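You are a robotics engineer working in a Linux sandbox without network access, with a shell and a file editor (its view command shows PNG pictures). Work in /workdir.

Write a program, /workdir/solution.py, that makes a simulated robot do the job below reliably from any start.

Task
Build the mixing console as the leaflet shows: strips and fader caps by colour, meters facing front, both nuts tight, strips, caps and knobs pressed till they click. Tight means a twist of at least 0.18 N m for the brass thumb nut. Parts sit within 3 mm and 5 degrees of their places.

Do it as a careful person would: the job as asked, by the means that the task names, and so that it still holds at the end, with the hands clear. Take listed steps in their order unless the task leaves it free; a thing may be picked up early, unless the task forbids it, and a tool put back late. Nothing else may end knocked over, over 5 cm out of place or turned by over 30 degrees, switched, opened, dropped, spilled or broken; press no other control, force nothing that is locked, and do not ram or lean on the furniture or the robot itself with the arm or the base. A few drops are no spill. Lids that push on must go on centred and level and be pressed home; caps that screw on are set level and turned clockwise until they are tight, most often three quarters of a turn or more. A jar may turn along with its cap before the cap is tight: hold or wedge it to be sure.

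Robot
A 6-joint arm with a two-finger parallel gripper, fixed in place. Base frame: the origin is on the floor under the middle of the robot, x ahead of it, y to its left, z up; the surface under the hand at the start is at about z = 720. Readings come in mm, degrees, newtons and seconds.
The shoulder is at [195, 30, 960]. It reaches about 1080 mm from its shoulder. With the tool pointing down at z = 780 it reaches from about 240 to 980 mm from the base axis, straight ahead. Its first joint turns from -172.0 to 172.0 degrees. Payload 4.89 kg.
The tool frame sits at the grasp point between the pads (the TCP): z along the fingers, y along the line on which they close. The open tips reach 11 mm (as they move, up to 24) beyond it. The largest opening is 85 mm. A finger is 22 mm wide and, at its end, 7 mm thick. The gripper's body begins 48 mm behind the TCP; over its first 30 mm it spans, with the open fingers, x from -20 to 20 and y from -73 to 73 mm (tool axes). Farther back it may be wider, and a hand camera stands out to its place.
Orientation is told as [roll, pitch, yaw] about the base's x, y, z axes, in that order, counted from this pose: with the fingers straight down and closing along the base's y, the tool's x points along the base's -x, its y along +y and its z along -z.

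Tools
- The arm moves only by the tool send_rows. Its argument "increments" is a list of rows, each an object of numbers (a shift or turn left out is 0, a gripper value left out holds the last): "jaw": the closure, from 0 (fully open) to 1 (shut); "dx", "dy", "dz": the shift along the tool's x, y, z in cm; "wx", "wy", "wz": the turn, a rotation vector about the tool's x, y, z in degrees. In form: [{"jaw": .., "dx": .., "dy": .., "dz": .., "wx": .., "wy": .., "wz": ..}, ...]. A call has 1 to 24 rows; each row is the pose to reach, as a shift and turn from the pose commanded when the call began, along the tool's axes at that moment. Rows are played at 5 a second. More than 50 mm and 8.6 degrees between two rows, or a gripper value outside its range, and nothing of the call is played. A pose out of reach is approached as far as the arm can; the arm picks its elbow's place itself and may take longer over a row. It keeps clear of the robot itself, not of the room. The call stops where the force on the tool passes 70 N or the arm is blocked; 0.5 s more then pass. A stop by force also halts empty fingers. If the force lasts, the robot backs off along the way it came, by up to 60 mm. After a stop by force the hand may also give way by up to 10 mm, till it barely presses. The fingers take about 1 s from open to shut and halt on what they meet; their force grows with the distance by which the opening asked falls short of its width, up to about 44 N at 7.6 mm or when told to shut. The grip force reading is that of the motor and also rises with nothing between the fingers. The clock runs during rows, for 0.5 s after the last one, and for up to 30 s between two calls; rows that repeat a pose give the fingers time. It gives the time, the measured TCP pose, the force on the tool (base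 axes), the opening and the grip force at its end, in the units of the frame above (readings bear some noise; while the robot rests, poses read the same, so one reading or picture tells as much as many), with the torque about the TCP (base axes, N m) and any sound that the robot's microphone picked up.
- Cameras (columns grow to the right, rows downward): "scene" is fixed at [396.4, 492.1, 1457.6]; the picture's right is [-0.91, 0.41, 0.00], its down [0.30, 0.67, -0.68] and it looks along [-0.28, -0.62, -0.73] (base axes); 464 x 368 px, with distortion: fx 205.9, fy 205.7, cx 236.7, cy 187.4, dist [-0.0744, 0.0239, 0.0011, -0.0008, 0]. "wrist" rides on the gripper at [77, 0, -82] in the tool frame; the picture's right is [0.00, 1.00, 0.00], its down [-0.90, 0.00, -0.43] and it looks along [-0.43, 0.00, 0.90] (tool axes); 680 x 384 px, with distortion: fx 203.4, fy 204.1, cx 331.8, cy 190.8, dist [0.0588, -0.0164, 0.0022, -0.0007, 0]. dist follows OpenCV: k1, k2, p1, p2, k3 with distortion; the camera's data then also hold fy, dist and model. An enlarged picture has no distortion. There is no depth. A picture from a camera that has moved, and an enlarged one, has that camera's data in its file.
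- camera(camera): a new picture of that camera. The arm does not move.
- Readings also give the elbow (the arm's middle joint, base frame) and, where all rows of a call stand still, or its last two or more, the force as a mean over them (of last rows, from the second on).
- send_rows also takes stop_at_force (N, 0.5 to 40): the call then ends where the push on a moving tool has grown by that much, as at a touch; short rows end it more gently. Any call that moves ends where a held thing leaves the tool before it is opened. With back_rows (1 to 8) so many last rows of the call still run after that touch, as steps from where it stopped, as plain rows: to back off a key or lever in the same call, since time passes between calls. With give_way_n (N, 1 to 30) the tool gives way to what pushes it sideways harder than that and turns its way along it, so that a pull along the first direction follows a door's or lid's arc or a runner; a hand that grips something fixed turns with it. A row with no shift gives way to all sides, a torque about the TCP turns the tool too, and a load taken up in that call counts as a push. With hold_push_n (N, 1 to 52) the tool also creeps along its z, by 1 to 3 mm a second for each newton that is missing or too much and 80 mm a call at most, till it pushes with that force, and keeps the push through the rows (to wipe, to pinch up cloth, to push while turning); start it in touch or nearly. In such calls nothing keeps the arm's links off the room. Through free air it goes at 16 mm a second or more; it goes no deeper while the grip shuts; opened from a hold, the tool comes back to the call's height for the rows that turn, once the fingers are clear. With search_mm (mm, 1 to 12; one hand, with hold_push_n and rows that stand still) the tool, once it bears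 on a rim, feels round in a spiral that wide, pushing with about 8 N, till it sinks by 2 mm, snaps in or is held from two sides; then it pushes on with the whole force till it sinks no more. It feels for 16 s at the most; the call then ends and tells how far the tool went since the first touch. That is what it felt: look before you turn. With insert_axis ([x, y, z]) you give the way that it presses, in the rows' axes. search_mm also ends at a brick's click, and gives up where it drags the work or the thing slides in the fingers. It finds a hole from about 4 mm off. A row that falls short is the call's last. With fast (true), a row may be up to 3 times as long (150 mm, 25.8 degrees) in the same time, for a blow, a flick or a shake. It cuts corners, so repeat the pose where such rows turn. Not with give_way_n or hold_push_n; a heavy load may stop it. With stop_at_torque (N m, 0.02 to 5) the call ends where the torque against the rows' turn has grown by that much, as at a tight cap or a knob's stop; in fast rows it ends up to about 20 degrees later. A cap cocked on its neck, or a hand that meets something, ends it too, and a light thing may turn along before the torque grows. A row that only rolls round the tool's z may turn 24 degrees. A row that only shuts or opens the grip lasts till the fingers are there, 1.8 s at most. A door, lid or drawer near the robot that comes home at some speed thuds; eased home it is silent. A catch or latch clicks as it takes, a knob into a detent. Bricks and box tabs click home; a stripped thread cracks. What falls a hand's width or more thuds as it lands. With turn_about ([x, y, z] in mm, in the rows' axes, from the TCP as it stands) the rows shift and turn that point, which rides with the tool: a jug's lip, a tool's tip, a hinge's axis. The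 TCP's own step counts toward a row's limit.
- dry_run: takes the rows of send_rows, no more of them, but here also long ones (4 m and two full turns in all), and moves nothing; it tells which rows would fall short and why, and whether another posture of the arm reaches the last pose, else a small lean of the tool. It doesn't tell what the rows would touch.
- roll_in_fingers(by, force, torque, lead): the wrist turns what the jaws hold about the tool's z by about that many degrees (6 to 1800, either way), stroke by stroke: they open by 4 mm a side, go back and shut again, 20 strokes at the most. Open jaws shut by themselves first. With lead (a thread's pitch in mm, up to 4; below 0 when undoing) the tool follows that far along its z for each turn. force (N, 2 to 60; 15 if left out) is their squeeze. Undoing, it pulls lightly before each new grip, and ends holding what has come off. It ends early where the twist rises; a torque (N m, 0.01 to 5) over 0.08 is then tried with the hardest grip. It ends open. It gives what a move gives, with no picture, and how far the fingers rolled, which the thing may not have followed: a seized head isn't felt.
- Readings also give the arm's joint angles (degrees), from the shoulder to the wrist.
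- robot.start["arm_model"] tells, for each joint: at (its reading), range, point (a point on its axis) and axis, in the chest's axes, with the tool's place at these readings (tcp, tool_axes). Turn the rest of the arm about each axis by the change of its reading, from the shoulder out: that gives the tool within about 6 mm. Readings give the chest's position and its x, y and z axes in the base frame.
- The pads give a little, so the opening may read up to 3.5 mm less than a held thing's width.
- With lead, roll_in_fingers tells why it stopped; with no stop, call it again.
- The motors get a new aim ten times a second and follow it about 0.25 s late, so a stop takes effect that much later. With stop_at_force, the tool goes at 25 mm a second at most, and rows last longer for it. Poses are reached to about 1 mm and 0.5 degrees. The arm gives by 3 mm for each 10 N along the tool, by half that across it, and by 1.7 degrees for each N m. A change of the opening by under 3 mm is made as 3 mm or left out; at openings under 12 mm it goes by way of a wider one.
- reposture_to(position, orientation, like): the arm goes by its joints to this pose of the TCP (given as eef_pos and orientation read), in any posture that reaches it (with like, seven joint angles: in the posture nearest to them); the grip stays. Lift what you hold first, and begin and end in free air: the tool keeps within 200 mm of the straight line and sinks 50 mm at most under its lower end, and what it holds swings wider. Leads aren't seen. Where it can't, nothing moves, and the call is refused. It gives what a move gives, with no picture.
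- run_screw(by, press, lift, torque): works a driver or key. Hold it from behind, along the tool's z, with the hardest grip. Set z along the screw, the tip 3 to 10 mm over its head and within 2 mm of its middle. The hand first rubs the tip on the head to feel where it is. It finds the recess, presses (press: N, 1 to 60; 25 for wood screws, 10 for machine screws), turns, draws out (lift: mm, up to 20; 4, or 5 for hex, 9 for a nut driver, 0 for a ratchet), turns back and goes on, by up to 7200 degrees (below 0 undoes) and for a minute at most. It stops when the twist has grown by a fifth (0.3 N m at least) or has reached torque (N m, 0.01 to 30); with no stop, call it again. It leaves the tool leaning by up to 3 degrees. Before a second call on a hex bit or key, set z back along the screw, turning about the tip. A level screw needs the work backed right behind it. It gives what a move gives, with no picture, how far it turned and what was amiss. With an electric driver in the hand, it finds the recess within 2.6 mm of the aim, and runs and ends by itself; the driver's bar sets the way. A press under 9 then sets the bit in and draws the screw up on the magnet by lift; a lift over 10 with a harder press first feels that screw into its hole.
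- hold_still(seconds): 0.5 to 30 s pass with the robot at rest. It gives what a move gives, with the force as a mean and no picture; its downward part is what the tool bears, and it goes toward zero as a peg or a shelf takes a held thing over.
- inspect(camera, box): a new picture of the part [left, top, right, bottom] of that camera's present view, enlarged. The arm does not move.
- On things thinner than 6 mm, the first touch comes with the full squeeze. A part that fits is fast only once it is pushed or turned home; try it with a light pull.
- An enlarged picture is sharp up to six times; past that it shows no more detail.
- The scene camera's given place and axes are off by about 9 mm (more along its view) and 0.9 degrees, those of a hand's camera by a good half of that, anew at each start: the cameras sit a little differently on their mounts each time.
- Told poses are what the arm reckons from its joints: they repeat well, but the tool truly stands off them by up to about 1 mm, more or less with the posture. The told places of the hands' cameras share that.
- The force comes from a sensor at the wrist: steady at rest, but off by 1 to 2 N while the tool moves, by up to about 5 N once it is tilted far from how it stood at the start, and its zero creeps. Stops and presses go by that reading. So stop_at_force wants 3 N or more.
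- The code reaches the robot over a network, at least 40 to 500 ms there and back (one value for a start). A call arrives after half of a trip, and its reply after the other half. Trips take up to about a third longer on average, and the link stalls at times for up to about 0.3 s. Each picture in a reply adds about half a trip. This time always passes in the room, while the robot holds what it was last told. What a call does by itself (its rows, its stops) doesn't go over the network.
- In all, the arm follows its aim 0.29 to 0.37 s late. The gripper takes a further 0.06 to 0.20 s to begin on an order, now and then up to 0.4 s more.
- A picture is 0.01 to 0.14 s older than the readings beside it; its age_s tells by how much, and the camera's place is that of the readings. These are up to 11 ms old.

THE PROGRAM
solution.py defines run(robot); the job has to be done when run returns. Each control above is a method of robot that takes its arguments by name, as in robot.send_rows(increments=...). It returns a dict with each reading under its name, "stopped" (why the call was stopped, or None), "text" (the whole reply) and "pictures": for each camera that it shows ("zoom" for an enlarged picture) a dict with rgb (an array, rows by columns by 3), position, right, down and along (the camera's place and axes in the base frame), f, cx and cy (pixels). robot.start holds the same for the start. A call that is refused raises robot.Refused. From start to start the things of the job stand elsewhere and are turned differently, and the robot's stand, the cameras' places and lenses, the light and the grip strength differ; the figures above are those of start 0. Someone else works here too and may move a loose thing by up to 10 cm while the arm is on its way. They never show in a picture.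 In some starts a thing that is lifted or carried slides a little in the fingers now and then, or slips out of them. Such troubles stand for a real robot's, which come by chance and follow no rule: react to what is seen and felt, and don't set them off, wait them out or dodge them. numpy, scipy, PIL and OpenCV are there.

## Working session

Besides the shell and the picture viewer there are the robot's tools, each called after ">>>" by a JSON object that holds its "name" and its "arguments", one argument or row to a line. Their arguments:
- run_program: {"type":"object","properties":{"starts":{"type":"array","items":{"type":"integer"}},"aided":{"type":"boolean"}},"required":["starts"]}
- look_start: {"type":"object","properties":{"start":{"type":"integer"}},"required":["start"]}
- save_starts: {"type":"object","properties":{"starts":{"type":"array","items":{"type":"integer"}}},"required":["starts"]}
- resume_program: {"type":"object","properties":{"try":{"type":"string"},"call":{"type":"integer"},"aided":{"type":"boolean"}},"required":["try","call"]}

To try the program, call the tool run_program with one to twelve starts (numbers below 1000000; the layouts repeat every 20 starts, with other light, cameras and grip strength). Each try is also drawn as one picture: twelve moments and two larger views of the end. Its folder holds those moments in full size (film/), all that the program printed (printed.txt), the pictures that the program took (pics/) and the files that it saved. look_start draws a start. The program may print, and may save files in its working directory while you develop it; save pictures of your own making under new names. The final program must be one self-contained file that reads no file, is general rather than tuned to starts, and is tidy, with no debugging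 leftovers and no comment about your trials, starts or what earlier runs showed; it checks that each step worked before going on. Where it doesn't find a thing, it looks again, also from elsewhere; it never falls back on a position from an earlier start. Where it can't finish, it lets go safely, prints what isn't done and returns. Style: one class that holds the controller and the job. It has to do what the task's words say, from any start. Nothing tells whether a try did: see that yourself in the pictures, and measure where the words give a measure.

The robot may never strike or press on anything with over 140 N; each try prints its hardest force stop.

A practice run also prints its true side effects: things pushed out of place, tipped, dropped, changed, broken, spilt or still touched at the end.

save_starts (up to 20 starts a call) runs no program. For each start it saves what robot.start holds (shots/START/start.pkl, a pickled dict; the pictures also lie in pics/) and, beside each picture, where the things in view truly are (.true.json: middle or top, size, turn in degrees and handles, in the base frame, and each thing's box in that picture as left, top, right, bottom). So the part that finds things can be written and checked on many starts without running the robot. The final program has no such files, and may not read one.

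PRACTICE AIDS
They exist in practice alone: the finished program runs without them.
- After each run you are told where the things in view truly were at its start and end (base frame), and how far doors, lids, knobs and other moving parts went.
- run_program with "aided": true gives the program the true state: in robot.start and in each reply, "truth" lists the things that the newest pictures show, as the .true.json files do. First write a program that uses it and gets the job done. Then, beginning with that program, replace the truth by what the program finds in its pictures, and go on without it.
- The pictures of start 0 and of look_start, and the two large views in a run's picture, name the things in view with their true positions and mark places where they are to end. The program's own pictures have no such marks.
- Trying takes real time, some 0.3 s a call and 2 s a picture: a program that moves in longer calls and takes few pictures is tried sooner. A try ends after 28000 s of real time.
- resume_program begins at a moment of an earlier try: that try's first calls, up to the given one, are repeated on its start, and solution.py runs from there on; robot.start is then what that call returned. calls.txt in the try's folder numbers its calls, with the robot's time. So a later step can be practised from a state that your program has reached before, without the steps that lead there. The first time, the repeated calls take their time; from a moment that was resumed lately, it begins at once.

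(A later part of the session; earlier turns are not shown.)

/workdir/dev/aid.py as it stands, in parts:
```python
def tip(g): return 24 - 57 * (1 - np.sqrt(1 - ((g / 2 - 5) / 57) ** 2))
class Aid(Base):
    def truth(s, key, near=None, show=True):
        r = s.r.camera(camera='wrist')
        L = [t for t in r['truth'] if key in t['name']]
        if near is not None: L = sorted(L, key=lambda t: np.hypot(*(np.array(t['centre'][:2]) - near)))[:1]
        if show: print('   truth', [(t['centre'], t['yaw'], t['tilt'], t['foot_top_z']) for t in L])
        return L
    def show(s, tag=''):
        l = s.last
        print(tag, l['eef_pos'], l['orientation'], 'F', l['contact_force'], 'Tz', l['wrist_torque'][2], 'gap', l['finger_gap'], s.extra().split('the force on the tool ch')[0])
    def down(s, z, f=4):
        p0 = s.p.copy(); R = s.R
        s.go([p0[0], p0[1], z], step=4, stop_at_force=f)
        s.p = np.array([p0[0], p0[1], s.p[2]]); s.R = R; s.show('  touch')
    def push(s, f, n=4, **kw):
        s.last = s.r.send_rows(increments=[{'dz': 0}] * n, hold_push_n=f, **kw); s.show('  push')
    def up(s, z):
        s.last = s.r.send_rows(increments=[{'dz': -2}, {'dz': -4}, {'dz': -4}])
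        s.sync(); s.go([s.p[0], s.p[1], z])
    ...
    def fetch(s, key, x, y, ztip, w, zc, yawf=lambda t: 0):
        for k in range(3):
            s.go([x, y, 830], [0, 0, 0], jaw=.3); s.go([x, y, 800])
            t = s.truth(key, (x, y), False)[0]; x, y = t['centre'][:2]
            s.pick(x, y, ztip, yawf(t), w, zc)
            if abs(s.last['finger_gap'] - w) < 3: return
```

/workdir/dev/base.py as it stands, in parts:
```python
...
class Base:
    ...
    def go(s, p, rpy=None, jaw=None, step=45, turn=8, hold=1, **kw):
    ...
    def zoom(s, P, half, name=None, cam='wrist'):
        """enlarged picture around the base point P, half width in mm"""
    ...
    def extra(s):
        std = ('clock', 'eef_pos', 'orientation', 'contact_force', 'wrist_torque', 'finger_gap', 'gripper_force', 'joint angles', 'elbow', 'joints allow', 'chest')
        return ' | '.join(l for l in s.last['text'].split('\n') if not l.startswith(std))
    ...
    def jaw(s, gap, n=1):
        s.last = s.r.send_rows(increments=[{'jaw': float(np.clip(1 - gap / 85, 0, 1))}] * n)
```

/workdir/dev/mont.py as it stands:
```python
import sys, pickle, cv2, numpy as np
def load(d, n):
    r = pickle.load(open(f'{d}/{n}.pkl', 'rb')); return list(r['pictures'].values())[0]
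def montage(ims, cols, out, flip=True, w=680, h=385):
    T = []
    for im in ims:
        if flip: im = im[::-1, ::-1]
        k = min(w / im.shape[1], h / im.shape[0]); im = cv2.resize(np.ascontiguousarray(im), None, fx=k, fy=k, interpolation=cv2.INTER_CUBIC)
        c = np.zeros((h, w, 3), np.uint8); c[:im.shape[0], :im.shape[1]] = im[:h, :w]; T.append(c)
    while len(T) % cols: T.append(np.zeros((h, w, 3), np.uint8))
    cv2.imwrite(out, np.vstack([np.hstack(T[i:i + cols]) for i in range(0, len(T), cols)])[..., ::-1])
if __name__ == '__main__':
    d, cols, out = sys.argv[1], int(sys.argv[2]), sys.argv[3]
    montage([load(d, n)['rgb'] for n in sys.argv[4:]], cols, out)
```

>>> {"name": "run_program", "arguments": {
  "starts": [0],
  "aided": true
}}

```text
start 0: the program ran to its end; ended at 159 s after 89 calls; force stops 0; side effects: none; picture: runs/009_start0/film.png
truly, at the start (base frame, mm): meter bridge middle [747.0, -458.0, 769.0], turned -90.0 degrees; red channel strip middle [637.0, 115.0, 770.0], turned -90.0 degrees; yellow channel strip middle [649.0, 15.0, 770.0], turned -90.0 degrees; green channel strip middle [637.0, 215.0, 770.0], turned -90.0 degrees; blue channel strip middle [649.0, 65.0, 770.0], turned -90.0 degrees; white main strip middle [637.0, 165.0, 769.0], turned -90.0 degrees; brass thumb nut middle [682.0, -395.0, 755.0], turned -90.0 degrees; brass thumb nut middle [682.0, -465.0, 755.0], turned -90.0 degrees; red fader cap middle [565.0, -455.0, 754.0], turned -102.0 degrees; yellow fader cap middle [565.0, -355.0, 754.0], turned -96.0 degrees; green fader cap middle [565.0, -555.0, 754.0], turned -90.0 degrees; blue fader cap middle [565.0, -405.0, 754.0], turned -84.0 degrees; white fader cap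 middle [565.0, -505.0, 754.0], turned -78.0 degrees; gain knob middle [625.0, -360.0, 755.0], turned -90.0 degrees; gain knob middle [625.0, -410.0, 755.0], turned -40.0 degrees; gain knob middle [625.0, -460.0, 755.0], turned 10.0 degrees
truly, at the end (base frame, mm): meter bridge middle [681.0, -177.0, 834.0], turned -84.0 degrees; red channel strip middle [622.0, -78.0, 784.0], turned -90.0 degrees; yellow channel strip middle [689.0, -147.0, 802.0], turned -5.0 degrees; green channel strip middle [623.0, -170.0, 785.0], turned -90.0 degrees; blue channel strip middle [622.0, -216.0, 784.0], turned -90.0 degrees; white main strip middle [622.0, -262.0, 783.0], turned -90.0 degrees; brass thumb nut middle [727.0, -322.0, 762.0], turned -92.0 degrees; brass thumb nut middle [682.0, -465.0, 755.0], turned -90.0 degrees; red fader cap middle [565.0, -455.0, 754.0], turned -102.0 degrees; yellow fader cap middle [565.0, -355.0, 754.0], turned -96.0 degrees; green fader cap middle [565.0, -555.0, 754.0], turned -90.0 degrees; blue fader cap middle [565.0, -405.0, 754.0], turned -84.0 degrees; white fader cap middle [565.0, -505.0, 754.0], turned -78.0 degrees; gain knob middle [625.0, -360.0, 755.0], turned -90.0 degrees; gain knob middle [625.0, -410.0, 755.0], turned -40.0 degrees; gain knob middle [625.0, -460.0, 755.0], turned 10.0 degrees
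truly, parts that move: badge press plunger slides from 0 (shut) to 31 (open) mm: -0 at the start, -0 to -0 on the way, -0 at the end; badge die slide slides from 0 (shut) to 100 (open) mm: 0 at the start, 0 to 0 on the way, 0 at the end
 [614.9, -169.4, 817.0] [0.0, 0.1, 0.0] F [-4.5, 1.7, 23.2] Tz 0.05 gap 32.0 mean force: [-1.41, 0.42, 13.89]
  open [614.4, -169.3, 817.3] [0.0, 0.1, 0.0] F [-0.2, -0.9, 0.2] Tz 0.01 gap 35.8 mean force: [-0.32, -1.16, 0.26]
blue
  grip [642.2, 64.6, 795.4] [0.0, 0.1, 0.0] F [-1.5, -0.3, 0.7] Tz 0.02 gap 32.0 mean force: [-1.36, -0.32, 1.24]
  touch [615.7, -216.5, 810.9] [0.0, 0.1, 0.0] F [-0.8, 0.2, 1.8] Tz 0.02 gap 32.0 stopped in row 9: 
  push [615.8, -216.1, 809.6] [-0.2, 0.1, 0.0] F [-6.3, 3.1, 26.2] Tz 0.01 gap 32.0 mean force: [-5.11, 2.98, 20.67] | heard: snap
  open [615.8, -216.0, 809.7] [-0.2, 0.1, 0.0] F [-0.3, -0.6, 0.3] Tz 0.02 gap 35.8 mean force: [-0.46, -0.43, 0.39]
white
  grip [630.0, 165.0, 796.6] [0.1, -0.1, 0.0] F [-0.8, -0.7, 0.9] Tz 0.01 gap 32.0 mean force: [-0.72, -0.76, 0.85]
  touch [615.1, -262.1, 812.2] [0.1, -0.1, 0.0] F [-0.7, -1.1, 0.8] Tz 0.01 gap 32.0 stopped in row 8: 
  push [615.4, -262.1, 810.7] [0.0, -0.1, 0.0] F [-6.5, 3.2, 26.7] Tz 0.01 gap 32.0 mean force: [-5.18, 2.46, 20.94] | heard: snap
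  open [615.4, -262.1, 810.8] [0.0, -0.1, 0.0] F [-1.2, -1.1, 0.9] Tz 0.0 gap 35.8 mean force: [-1.15, -1.03, 0.92]
   truth [([622.0, -78.0, 784.0], -90.0, 0, [762.0, 806.0]), ([690.0, -148.0, 802.0], -71.0, 85, [779.0, 826.0]), ([623.0, -170.0, 785.0], -90.0, 0, [763.0, 807.0]), ([622.0, -216.0, 784.0], -90.0, 0, [762.0, 806.0]), ([622.0, -262.0, 783.0], -90.0, 0, [762.0, 804.0])]
bridge
  grip [747.1, -458.1, 795.6] [0.1, -0.1, 90.0] F [-0.6, -0.6, 0.9] Tz -0.06 gap 30.1 mean force: [-0.52, 0.05, 1.77]
  touch [699.1, -171.0, 865.5] [0.0, -0.1, 89.9] F [-0.2, -0.6, 0.0] Tz 0.0 gap 30.1 stopped in row 2: 
  open [698.2, -170.4, 864.7] [0.0, -0.1, 89.9] F [-0.4, -1.2, 0.9] Tz 0.0 gap 42.2 mean force: [-0.5, -0.9, 0.74]
   truth [([695.0, -177.0, 836.0], -90.0, 15, [785.0, 886.0])]
nut
  grip [682.4, -394.6, 776.1] [0.1, -0.1, 0.3] F [-1.2, -0.4, 1.3] Tz 0.0 gap 28.2 mean force: [-0.92, -0.77, 0.7]
  touch [700.4, -278.0, 834.4] [0.1, -0.1, 0.3] F [-1.6, -0.4, -0.8] Tz -0.01 gap 28.2 stopped in row 5: 
   truth [([700.0, -278.0, 813.0], -90.0, 0, [806.0, 820.0]), ([682.0, -465.0, 755.0], -90.0, 0, [748.0, 762.0])]
  roll [700.0, -280.7, 832.7] [0.1, -0.2, -9.8] F [-1.1, -0.4, 1.1] Tz 0.0 gap 0.0 mean force: [-0.98, -0.48, 1.12] | fingers rolled: 190.0 | strokes: 2 | stopped: the grip shut on nothing
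   truth [([727.0, -322.0, 762.0], -92.0, 90, [743.0, 781.0]), ([682.0, -465.0, 755.0], -90.0, 0, [748.0, 762.0])]
   truth []
```

```bash
cd /workdir; R=$(ls -d runs/* | tail -1); head -c 1200 $R/printed.txt; tail -22 $R/calls.txt | tr '\n' ';'; python3 dev/mont.py $R 2 /tmp/a.png n0 n1 n2 n3
```

```text
red
  grip [629.4, 115.3, 794.9] [-0.1, 0.1, 0.0] F [-0.7, -0.4, 1.8] Tz 0.02 gap 32.0 mean force: [-0.68, -0.39, 1.29]
  touch [614.9, -78.4, 810.4] [-0.1, 0.1, 0.0] F [0.5, -1.1, 1.0] Tz 0.01 gap 32.0 stopped in row 8: 
  push [614.7, -78.2, 809.1] [0.0, 0.1, 0.0] F [-6.2, 1.0, 25.6] Tz 0.0 gap 32.0 mean force: [-4.88, 0.48, 20.69] | heard: snap
  open [614.7, -78.1, 809.1] [0.0, 0.1, 0.0] F [-0.3, -1.0, 0.3] Tz 0.01 gap 35.8 mean force: [-0.12, -1.27, 0.62]
yellow
  grip [642.4, 15.5, 795.5] [0.0, 0.1, 0.0] F [-2.1, -1.3, 2.6] Tz -0.04 gap 32.3 mean force: [-1.29, -0.89, 1.63]
  touch [615.1, -123.7, 832.6] [-0.1, 0.0, 0.0] F [-0.2, -1.3, 0.0] Tz 0.01 gap 32.3 stopped in row 3: 
  push [614.9, -123.8, 810.1] [0.1, -0.3, 0.0] F [-3.1, -0.8, 7.7] Tz 0.01 gap 32.0 mean force: [-2.58, -1.09, 4.44]
  open [614.7, -123.8, 809.9] [0.1, -0.2, 0.0] F [0.6, -0.7, 0.7] Tz 0.02 gap 35.8 mean force: [0.09, -0.57, 0.81]
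green
  grip [629.7, 215.2, 795.9] [0.0, 0.0, 0.0] F [0.1, -0.8, 0.6] Tz 0.01 gap 32.0 mean force: [0.05, -0.84, 0.65]
  touch [615.0, -169.9, 827.7] [0.0, 0.0, 0.0] F [-1.1, -0.2, 0.5] Tz -0.01 gap 32.0 stopped in row 4: 
  push [614.9, -169.4, 817.0] [0.0, 0.1, 0.0] F [-4.5,68 115.3 s camera;69 118.8 s send_rows;70 120.4 s send_rows;71 121.6 s send_rows;72 121.8 s camera;73 123.3 s send_rows;74 124.9 s send_rows;75 126.3 s send_rows;76 127.9 s send_rows;77 128.1 s inspect;78 129.8 s send_rows;79 131.0 s send_rows;80 131.2 s inspect;81 132.9 s send_rows;82 133.1 s inspect;83 133.5 s camera;84 155.4 s roll_in_fingers;85 155.6 s camera;86 155.8 s inspect;87 157.4 s send_rows;88 158.6 s send_rows;89 158.8 s camera;
```

View /tmp/a.png

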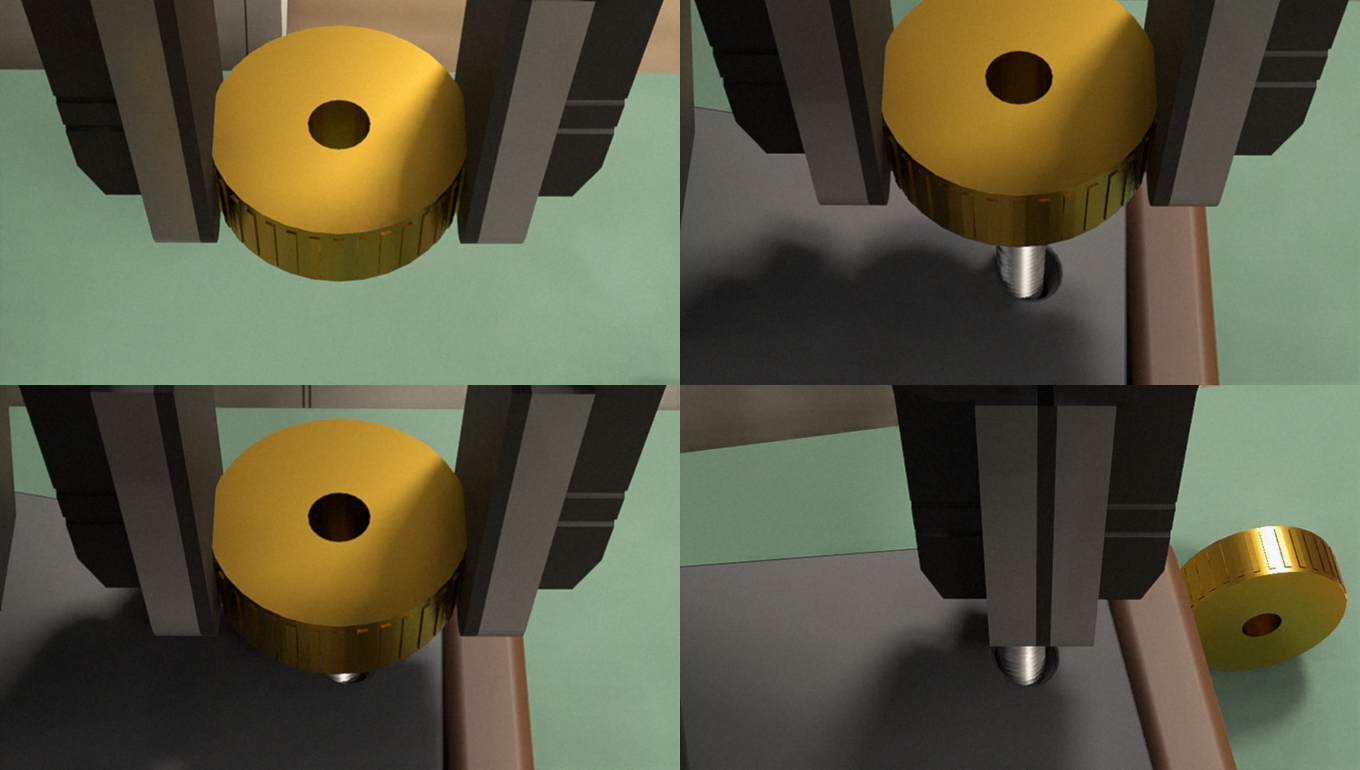

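```bash
cd /workdir; R=runs/009_start0; ls $R/film; sed -n 8,34p $R/calls.txt | tr '\n' ';'; python3 -c "
import cv2,glob,numpy as np
F=sorted(glob.glob('$R/film/*.png')); print(cv2.imread(F[0]).shape)
I=[cv2.imread(f) for f in F[1:7]]
h,w=I[0].shape[:2]
cv2.imwrite('/tmp/a.png',np.hstack([cv2.resize(i[int(h*.38):int(h*.85),int(w*.14):int(w*.38)],(260,420),interpolation=cv2.INTER_CUBIC) for i in I]))"
```

```text
00_0s.png
01_12s.png
02_24s.png
03_36s.png
04_49s.png
05_62s.png
06_73s.png
07_88s.png
08_101s.png
09_115s.png
10_128s.png
11_159s.png
8 15.5 s send_rows;9 17.5 s send_rows;10 19.6 s send_rows;11 21.0 s send_rows;12 22.2 s send_rows;13 23.8 s send_rows;14 25.2 s send_rows;15 26.6 s send_rows;16 28.0 s send_rows;17 29.8 s send_rows;18 31.0 s send_rows;19 32.2 s send_rows;20 34.2 s send_rows;21 36.4 s send_rows;22 37.8 s send_rows;23 39.0 s send_rows;24 41.7 s send_rows;25 43.3 s send_rows;26 44.9 s send_rows;27 46.3 s send_rows;28 49.1 s send_rows;29 50.3 s send_rows;30 51.8 s send_rows;31 53.8 s send_rows;32 55.8 s send_rows;33 57.2 s send_rows;34 58.4 s send_rows;(400, 640, 3)
```

View /tmp/a.png

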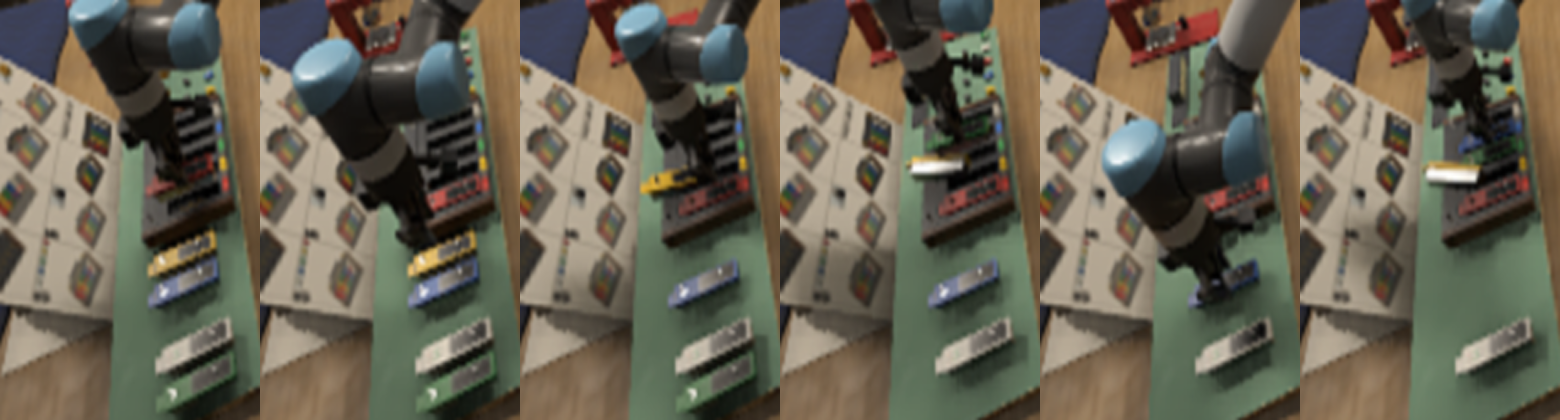

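```bash
cd /workdir; sed -n 62,74p runs/008_start0/calls.txt | tr '\n' ';'; cat > dev/e8.py <<'EOF'
def run(robot):
    b = Aid(robot)
    b.go([680, -330, 900], [0, 0, 0]); b.truth('frame')
    print('nut')
    b.fetch('nut', 682, -465, 753, 28, 870)
    b.go([701, -278.5, 870]); b.truth('frame'); b.truth('bridge');  b.go([701, -278.5, 845]); b.down(810); b.zoom([701, -278.5, 815], 40, 'n0')
    b.push(6, 5); b.truth('nut', (701, -278))
    b.push(12, 5, search_mm=3); b.truth('nut', (701, -278)); b.zoom([701, -278.5, 815], 40, 'n1')
    b.last = robot.send_rows(increments=[{'wz': -20 * k} for k in range(1, 6)], hold_push_n=6); b.show('  back')
    for k in range(3):
        b.last = robot.send_rows(increments=[{'wz': 15 * k} for k in range(1, 7)], hold_push_n=6, stop_at_torque=.2); b.show('  fwd')
    b.truth('nut', (701, -278)); b.zoom([701, -278.5, 815], 40, 'n2')
    for k in range(1):
        b.last = robot.roll_in_fingers(by=720, force=15, torque=0.25, lead=1.0); b.show('  roll'); b.truth('nut', (701, -278))
    b.zoom([701, -278.5, 815], 40, 'n3')
EOF
cat dev/base.py dev/aid.py dev/e8.py > solution.py
```

```text
62 102.9 s send_rows;63 104.1 s send_rows;64 104.3 s camera;65 106.5 s send_rows;66 107.8 s send_rows;67 109.2 s send_rows;68 109.4 s camera;69 112.9 s send_rows;70 113.0 s inspect;71 113.3 s inspect;72 115.7 s send_rows;73 117.3 s send_rows;74 118.9 s send_rows;
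```

>>> {"name": "resume_program", "arguments": {
  "try": "runs/008_start0",
  "call": 69,
  "aided": true
}}

```text
start 0: the program ran to its end; ended at 199 s after 29 calls; force stops 0; side effects: none; picture: runs/010_start0/film.png
truly, at the start (base frame, mm): meter bridge middle [747.0, -458.0, 769.0], turned -90.0 degrees; red channel strip middle [637.0, 115.0, 770.0], turned -90.0 degrees; yellow channel strip middle [649.0, 15.0, 770.0], turned -90.0 degrees; green channel strip middle [637.0, 215.0, 770.0], turned -90.0 degrees; blue channel strip middle [649.0, 65.0, 770.0], turned -90.0 degrees; white main strip middle [637.0, 165.0, 769.0], turned -90.0 degrees; brass thumb nut middle [682.0, -395.0, 755.0], turned -90.0 degrees; brass thumb nut middle [682.0, -465.0, 755.0], turned -90.0 degrees; red fader cap middle [565.0, -455.0, 754.0], turned -102.0 degrees; yellow fader cap middle [565.0, -355.0, 754.0], turned -96.0 degrees; green fader cap middle [565.0, -555.0, 754.0], turned -90.0 degrees; blue fader cap middle [565.0, -405.0, 754.0], turned -84.0 degrees; white fader cap middle [565.0, -505.0, 754.0], turned -78.0 degrees; gain knob middle [625.0, -360.0, 755.0], turned -90.0 degrees; gain knob middle [625.0, -410.0, 755.0], turned -40.0 degrees; gain knob middle [625.0, -460.0, 755.0], turned 10.0 degrees
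truly, at the end (base frame, mm): meter bridge middle [696.0, -171.0, 807.0], turned -89.0 degrees; red channel strip middle [622.0, -77.0, 784.0], turned -90.0 degrees; yellow channel strip middle [622.0, -124.0, 785.0], turned -90.0 degrees; green channel strip middle [623.0, -170.0, 785.0], turned -90.0 degrees; blue channel strip middle [622.0, -216.0, 785.0], turned -91.0 degrees; white main strip middle [623.0, -262.0, 784.0], turned -90.0 degrees; brass thumb nut middle [699.0, -278.0, 803.0], turned 1.0 degrees; brass thumb nut middle [677.0, -559.0, 755.0], turned -87.0 degrees; yellow fader cap middle [565.0, -355.0, 754.0], turned -96.0 degrees; green fader cap middle [565.0, -555.0, 754.0], turned -90.0 degrees; gain knob middle [625.0, -410.0, 755.0], turned -40.0 degrees; gain knob middle [625.0, -460.0, 755.0], turned 10.0 degrees; gain knob middle [625.0, -510.0, 755.0], turned 60.0 degrees; console frame middle [630.0, -170.0, 778.0], turned -90.0 degrees; green kit board middle [660.0, -170.0, 734.0], turned -90.0 degrees; leaflet middle [896.0, -170.0, 853.0], turned -90.0 degrees
   truth []
nut
  grip [681.1, -394.6, 775.7] [0.1, 0.4, -0.2] F [0.1, -0.3, 1.2] Tz 0.01 gap 28.2 mean force: [0.12, -0.42, 0.85]
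   truth []
   truth [([697.0, -171.0, 807.0], -90.0, 0, [786.0, 828.0])]
  touch [700.4, -278.1, 834.7] [0.1, 0.3, -0.2] F [0.0, -0.9, 1.7] Tz 0.0 gap 28.2 stopped in row 5: 
  push [700.3, -278.1, 834.3] [0.0, 0.4, -0.2] F [-0.9, -0.4, 7.3] Tz 0.0 gap 28.2 mean force: [-0.81, -0.13, 5.22]
   truth [([701.0, -278.0, 814.0], -90.0, 1, [807.0, 821.0])]
  push [698.8, -277.9, 825.7] [-0.1, 0.1, -0.2] F [0.1, -0.2, 1.1] Tz 0.0 gap 28.2 mean force: [-1.42, -1.04, 7.14] | the tool went since the first touch: [-1.8, 0.2, -8.9] | stopped in row 5: it sank and bears again, or is held from two sides; the commanded pose is now the measured one
   truth [([699.0, -278.0, 805.0], -90.0, 0, [798.0, 812.0])]
  back [699.7, -277.5, 822.6] [0.1, 0.6, 99.7] F [3.0, -1.9, 2.3] Tz -0.21 gap 27.5 
  fwd [699.7, -277.6, 822.3] [-0.2, -0.1, 10.1] F [2.2, -3.0, 4.4] Tz 0.02 gap 27.5 
  fwd [699.6, -277.9, 821.9] [-0.1, -0.2, -79.8] F [1.3, -1.9, 6.0] Tz 0.02 gap 27.5 
  fwd [699.5, -277.9, 821.6] [0.1, -0.1, -169.7] F [1.2, -1.5, 6.5] Tz 0.03 gap 27.5 
   truth [([699.0, -278.0, 805.0], 3.0, 0, [798.0, 812.0])]
  roll [699.4, -278.1, 820.4] [-0.9, -0.4, -169.9] F [-0.2, -1.3, 0.3] Tz -0.01 gap 41.3 mean force: [-0.43, -1.24, 0.38] | fingers rolled: 720.0 | strokes: 5
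   truth [([699.0, -278.0, 803.0], 1.0, 0, [796.0, 810.0])]
```

```bash
cd /workdir; R=$(ls -d runs/* | tail -1); python3 dev/mont.py $R 2 /tmp/a.png n0 n1 n2 n3
```

```text
(no output)
```

View /tmp/a.png

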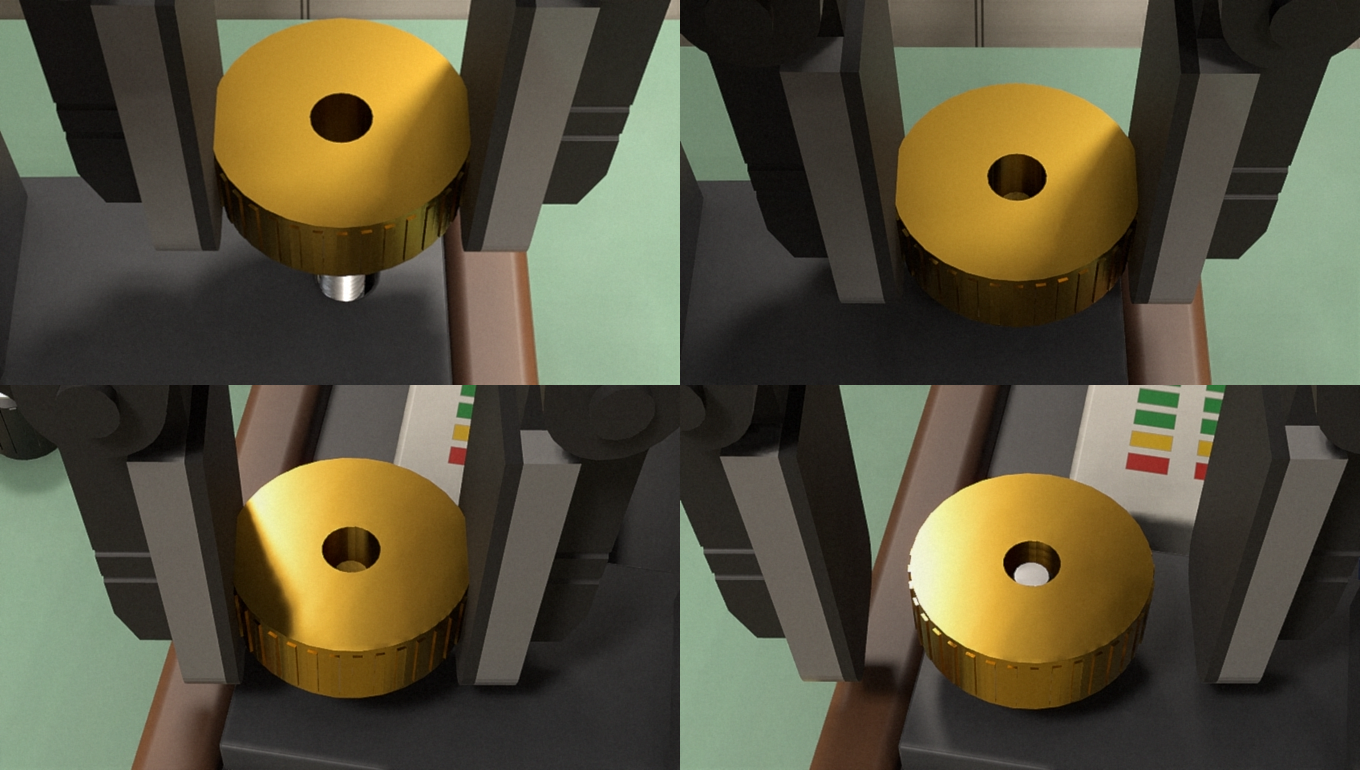

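```bash
cd /workdir; tail -2 runs/010_start0/calls.txt; cat > dev/e9.py <<'EOF'
def run(robot):
    b = Aid(robot)
    for k in range(3):
        b.last = robot.roll_in_fingers(by=1800, force=15, torque=0.25, lead=1.0); b.show('  roll'); b.truth('nut', (701, -278)); print(b.last['clock'])
        if 'stopped' in b.last['text']: break
    b.zoom([701, -278.5, 815], 40, 'n0')
    b.up(900); b.go([640, -250, 900], [0, 0, 0]); b.truth('frame'); b.truth('strip')
    b.go([600, -400, 900])
    b.fetch('red fader', 565, -455, 751, 14, 860, lambda t: t['yaw'] + 90); b.zoom([b.p[0], b.p[1], 840], 30, 'c0')
    b.go([585, -77, 860], [0, 0, 0]); b.go([585, -77, 840]); b.zoom([585, -77, 810], 35, 'c1'); b.down(812); b.truth('red fader')
    b.push(8, 4); b.truth('red fader'); b.push(20, 4, search_mm=3); b.truth('red fader'); b.zoom([585, -77, 805], 35, 'c2')
    b.jaw(24); b.up(860); b.truth('red fader')
    b.go([600, -400, 870])
    b.fetch('knob', 625, -360, 751, 16, 860, lambda t: t['yaw'] + 90); b.zoom([b.p[0], b.p[1], 840], 30, 'k0')
    b.go([655, -124, 870], [0, 0, 0]); b.go([655, -124, 840]); b.zoom([655, -124, 810], 35, 'k1'); b.down(812); b.truth('knob', (655, -124))
    b.push(8, 4); b.truth('knob', (655, -124)); b.push(20, 4, search_mm=3); b.truth('knob', (655, -124)); b.zoom([655, -124, 805], 35, 'k2')
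    b.jaw(26); b.up(880); b.truth('knob', (655, -124)); b.jaw(85); b.zoom([630, -110, 800], 100, 'k3')
EOF
cat dev/base.py dev/aid.py dev/e9.py > solution.py
```

```text
97 198.6 s camera
98 198.9 s inspect
```

>>> {"name": "resume_program", "arguments": {
  "try": "runs/010_start0",
  "call": 97,
  "aided": true
}}

```text
start 0: the program ran to its end; ended at 371 s after 58 calls; force stops 0; side effects: none; picture: runs/011_start0/film.png
truly, at the start (base frame, mm): meter bridge middle [747.0, -458.0, 769.0], turned -90.0 degrees; red channel strip middle [637.0, 115.0, 770.0], turned -90.0 degrees; yellow channel strip middle [649.0, 15.0, 770.0], turned -90.0 degrees; green channel strip middle [637.0, 215.0, 770.0], turned -90.0 degrees; blue channel strip middle [649.0, 65.0, 770.0], turned -90.0 degrees; white main strip middle [637.0, 165.0, 769.0], turned -90.0 degrees; brass thumb nut middle [682.0, -395.0, 755.0], turned -90.0 degrees; brass thumb nut middle [682.0, -465.0, 755.0], turned -90.0 degrees; red fader cap middle [565.0, -455.0, 754.0], turned -102.0 degrees; yellow fader cap middle [565.0, -355.0, 754.0], turned -96.0 degrees; green fader cap middle [565.0, -555.0, 754.0], turned -90.0 degrees; blue fader cap middle [565.0, -405.0, 754.0], turned -84.0 degrees; white fader cap middle [565.0, -505.0, 754.0], turned -78.0 degrees; gain knob middle [625.0, -360.0, 755.0], turned -90.0 degrees; gain knob middle [625.0, -410.0, 755.0], turned -40.0 degrees; gain knob middle [625.0, -460.0, 755.0], turned 10.0 degrees
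truly, at the end (base frame, mm): meter bridge middle [697.0, -171.0, 807.0], turned -89.0 degrees; red channel strip middle [622.0, -78.0, 784.0], turned -90.0 degrees; yellow channel strip middle [622.0, -125.0, 785.0], turned -91.0 degrees; green channel strip middle [622.0, -170.0, 785.0], turned -89.0 degrees; blue channel strip middle [623.0, -216.0, 785.0], turned -90.0 degrees; white main strip middle [623.0, -262.0, 784.0], turned -89.0 degrees; brass thumb nut middle [700.0, -278.0, 799.0], turned -119.0 degrees; brass thumb nut middle [677.0, -559.0, 755.0], turned -87.0 degrees; red fader cap middle [585.0, -78.0, 802.0], turned -90.0 degrees; yellow fader cap middle [565.0, -355.0, 754.0], turned -96.0 degrees; blue fader cap middle [565.0, -405.0, 754.0], turned -84.0 degrees; gain knob middle [656.0, -125.0, 803.0], turned -90.0 degrees; gain knob middle [625.0, -410.0, 755.0], turned -40.0 degrees; gain knob middle [625.0, -460.0, 755.0], turned 10.0 degrees; gain knob middle [625.0, -510.0, 755.0], turned 60.0 degrees; console frame middle [630.0, -170.0, 778.0], turned -90.0 degrees
truly, parts that move: badge die slide slides from 0 (shut) to 100 (open) mm: 0 at the start, 0 to 0 on the way, 0 at the end
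 0.2] Tz 0.01 gap 40.6 mean force: [-1.34, -0.27, 0.31] | fingers rolled: 920.0 | strokes: 6
   truth [([699.0, -278.0, 800.0], 157.0, 0, [793.0, 807.0])]
262.5
  roll [699.8, -278.6, 817.3] [0.8, 0.4, -42.9] F [-0.7, -0.3, 0.0] Tz -0.01 gap 40.6 mean force: [-0.46, -0.29, 0.17] | fingers rolled: 255.0 | strokes: 4 | stopped: the twist at the wrist rose to the torque asked for
   truth [([700.0, -278.0, 799.0], -119.0, 0, [792.0, 806.0])]
299.2
   truth []
   truth [([622.0, -78.0, 784.0], -90.0, 0, [762.0, 806.0]), ([623.0, -124.0, 785.0], -89.0, 1, [762.0, 809.0]), ([623.0, -170.0, 785.0], -89.0, 1, [762.0, 809.0]), ([623.0, -216.0, 785.0], -90.0, 1, [762.0, 809.0]), ([623.0, -262.0, 784.0], -89.0, 1, [762.0, 807.0])]
  grip [565.5, -455.1, 774.6] [0.0, -0.2, -12.1] F [0.3, -1.2, 0.5] Tz 0.01 gap 14.1 mean force: [-0.27, -1.23, 0.35]
  touch [585.7, -77.6, 821.4] [-0.2, -0.2, 0.1] F [3.2, -3.4, -1.3] Tz 0.0 gap 14.1 heard: snap | stopped in row 6: 
   truth [([585.0, -78.0, 802.0], -90.0, 0, [795.0, 808.0])]
  push [585.7, -77.6, 821.5] [-0.2, -0.2, 0.1] F [1.1, -2.2, 7.7] Tz -0.01 gap 14.1 mean force: [1.2, -2.35, 7.69]
   truth [([585.0, -78.0, 802.0], -90.0, 0, [795.0, 808.0])]
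  push [585.7, -77.7, 821.5] [0.0, -0.1, 0.1] F [0.0, -1.8, 0.8] Tz -0.02 gap 14.1 mean force: [-0.56, -1.36, 9.98] | the tool went since the first touch: [0.1, -0.1, 0.0] | stopped in row 4: it sank and bears again, or is held from two sides; the commanded pose is now the measured one
   truth [([585.0, -78.0, 802.0], -90.0, 0, [795.0, 808.0])]
   truth [([585.0, -78.0, 802.0], -90.0, 0, [795.0, 808.0])]
  grip [624.7, -359.9, 774.5] [0.1, 0.1, 0.1] F [-1.9, -1.4, 0.4] Tz -0.02 gap 16.0 mean force: [-1.62, -1.02, 0.39]
  touch [655.4, -123.8, 823.6] [0.0, 0.1, 0.1] F [-0.3, -0.8, 1.5] Tz -0.01 gap 16.0 stopped in row 6: 
   truth [([655.0, -124.0, 805.0], -90.0, 0, [797.0, 812.0])]
  push [655.6, -123.9, 823.1] [0.0, 0.1, 0.1] F [-1.0, 0.2, 7.4] Tz -0.02 gap 16.0 mean force: [-1.21, -0.12, 6.16]
   truth [([656.0, -124.0, 804.0], -90.0, 0, [797.0, 812.0])]
  push [654.8, -125.2, 822.5] [0.7, -1.3, 0.3] F [-0.2, -0.4, 1.4] Tz -0.03 gap 16.0 mean force: [0.95, -0.85, 8.48] | the tool went since the first touch: [-1.0, -1.2, -0.7] | heard: snap | stopped in row 4: it sank and bears again, or is held from two sides; the commanded pose is now the measured one
   truth [([655.0, -125.0, 803.0], -90.0, 1, [796.0, 811.0])]
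   truth [([656.0, -125.0, 803.0], -90.0, 1, [796.0, 811.0])]
```

```bash
cd /workdir; R=$(ls -d runs/* | tail -1); head -c 1000 $R/printed.txt; python3 dev/mont.py $R 2 /tmp/a.png n0 c0 c1 c2 k0 k1 k2 k3
```

```text
  roll [699.5, -277.9, 817.9] [-0.6, 0.3, 169.9] F [-1.2, -0.4, 0.2] Tz 0.01 gap 40.6 mean force: [-1.34, -0.27, 0.31] | fingers rolled: 920.0 | strokes: 6
   truth [([699.0, -278.0, 800.0], 157.0, 0, [793.0, 807.0])]
262.5
  roll [699.8, -278.6, 817.3] [0.8, 0.4, -42.9] F [-0.7, -0.3, 0.0] Tz -0.01 gap 40.6 mean force: [-0.46, -0.29, 0.17] | fingers rolled: 255.0 | strokes: 4 | stopped: the twist at the wrist rose to the torque asked for
   truth [([700.0, -278.0, 799.0], -119.0, 0, [792.0, 806.0])]
299.2
   truth []
   truth [([622.0, -78.0, 784.0], -90.0, 0, [762.0, 806.0]), ([623.0, -124.0, 785.0], -89.0, 1, [762.0, 809.0]), ([623.0, -170.0, 785.0], -89.0, 1, [762.0, 809.0]), ([623.0, -216.0, 785.0], -90.0, 1, [762.0, 809.0]), ([623.0, -262.0, 784.0], -89.0, 1, [762.0, 807.0])]
  grip [565.5, -455.1, 774.6] [0.0, -0.2, -12.1] F [0.3, -1.2, 0.5] Tz 0.01 gap 14.1 mean force: [-0.27, -1.23, 0.35]
  touch [585.7, -77.6, 821.4] [-0.2, -0.2, 0.1] F [3.2, -3.4, -1.3] Tz 0.0 gap 14.1 heard
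```

View /tmp/a.png

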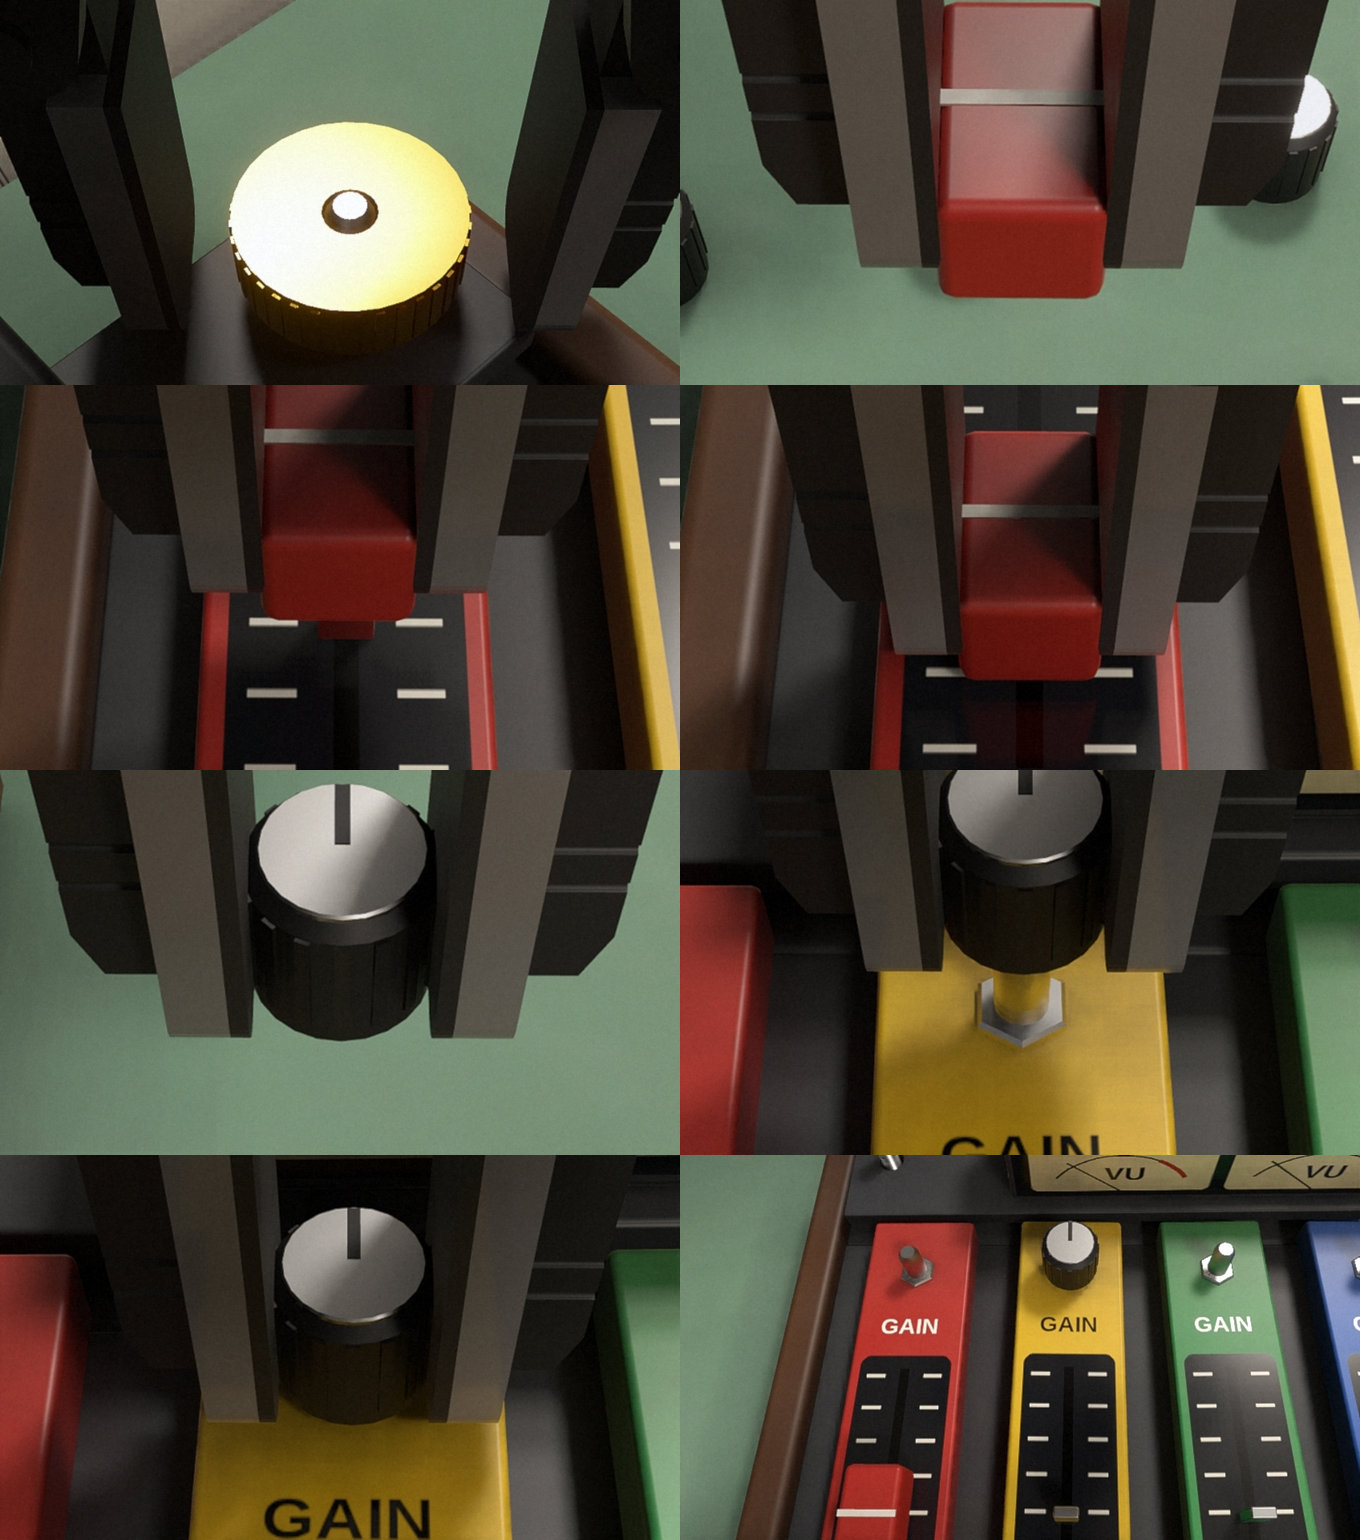

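```bash
cd /workdir; cat > dev/e10.py <<'EOF'
def run(robot):
    b = Aid(robot)
    b.go([550, -200, 1050], [0, 0, 0])
    T = robot.camera(camera='wrist')['truth']
    F = [t for t in T if t['name'] == 'console frame'][0]['centre']
    parts = [t for t in T if any(k in t['name'] for k in ('strip', 'cap', 'knob', 'nut', 'bridge'))]
    def state(t, p):
        L = [u for u in b.last['truth'] if u['name'] == t['name']]
        if not L: return None
        return min(L, key=lambda u: np.linalg.norm(np.array(u['centre']) - p))
    def brief(u): return None if u is None else (u['centre'], u['yaw'], u['tilt'])
    for t in parts:
        n = t['name']; w, zt, off, dy = (32, 772.5, -7, 0) if 'strip' in n else (14, 751, 0, 0) if 'cap' in n else (16, 751, 0, 0) if 'knob' in n else (28, 753, 0, 0) if 'nut' in n else (30, 772, 0, 90)
        for k in range(2):
            c = np.array(t['centre']); yaw = 0 if 'knob' in n or 'nut' in n else t['yaw'] + 90 + dy
            x, y = c[0] + off * np.cos(np.radians(yaw)), c[1] + off * np.sin(np.radians(yaw)); zg = zt + tip(w)
            log = []
            b.go([x, y, 880], [0, 0, yaw], jaw=1 - (w + 9) / 85); b.last = dict(b.last, truth=robot.camera(camera='wrist')['truth'])
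            for z in (880, zg + 35, zg):
                if z != 880: b.go([x, y, z])
                u = state(t, c)
                if u is None or np.linalg.norm(u['centre'] - c) > 3: break
            else: break
            print('MOVED', n, 'seen at tool z', z, brief(t), '->', brief(u)); b.go([x, y, 880]); t = u or t
        b.jaw(0); g = b.last['finger_gap']
        rel0 = np.array(t['centre']) - b.last['eef_pos']; lost = False
        for P in ([x, y, 880], [F[0], F[1], 880], [x, y, 880], [x, y, zg + 8]):
            b.go(P); u = state(t, np.array(b.last['eef_pos']) + rel0)
            rel = None if u is None else (np.array(u['centre']) - b.last['eef_pos'] - rel0).round(1)
            if rel is None or np.abs(rel).max() > 1.3 or u['tilt'] > 1 or b.last['stopped']:
                print('SLID', n, 'to', np.round(P), 'at', b.last['eef_pos'], rel, brief(u), b.last['finger_gap'], b.extra())
                if u is not None: rel0 = rel0 + rel
            if b.last['stopped'] or b.last['finger_gap'] < w - 4:
                lost = True; b.last = robot.hold_still(seconds=1); b.jaw(85); r = robot.camera(camera='wrist'); b.last = dict(b.last, truth=r['truth']); print('  LOST', [brief(u) for u in r['truth'] if u['name'] == n]); break
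        if not lost: b.go([x, y, zg - 4], step=4, stop_at_force=4); b.jaw(w + 9)
        b.up(880)
    print('done', len(parts))
EOF
cat dev/base.py dev/aid.py dev/e10.py > solution.py
```

```text
(no output)
```

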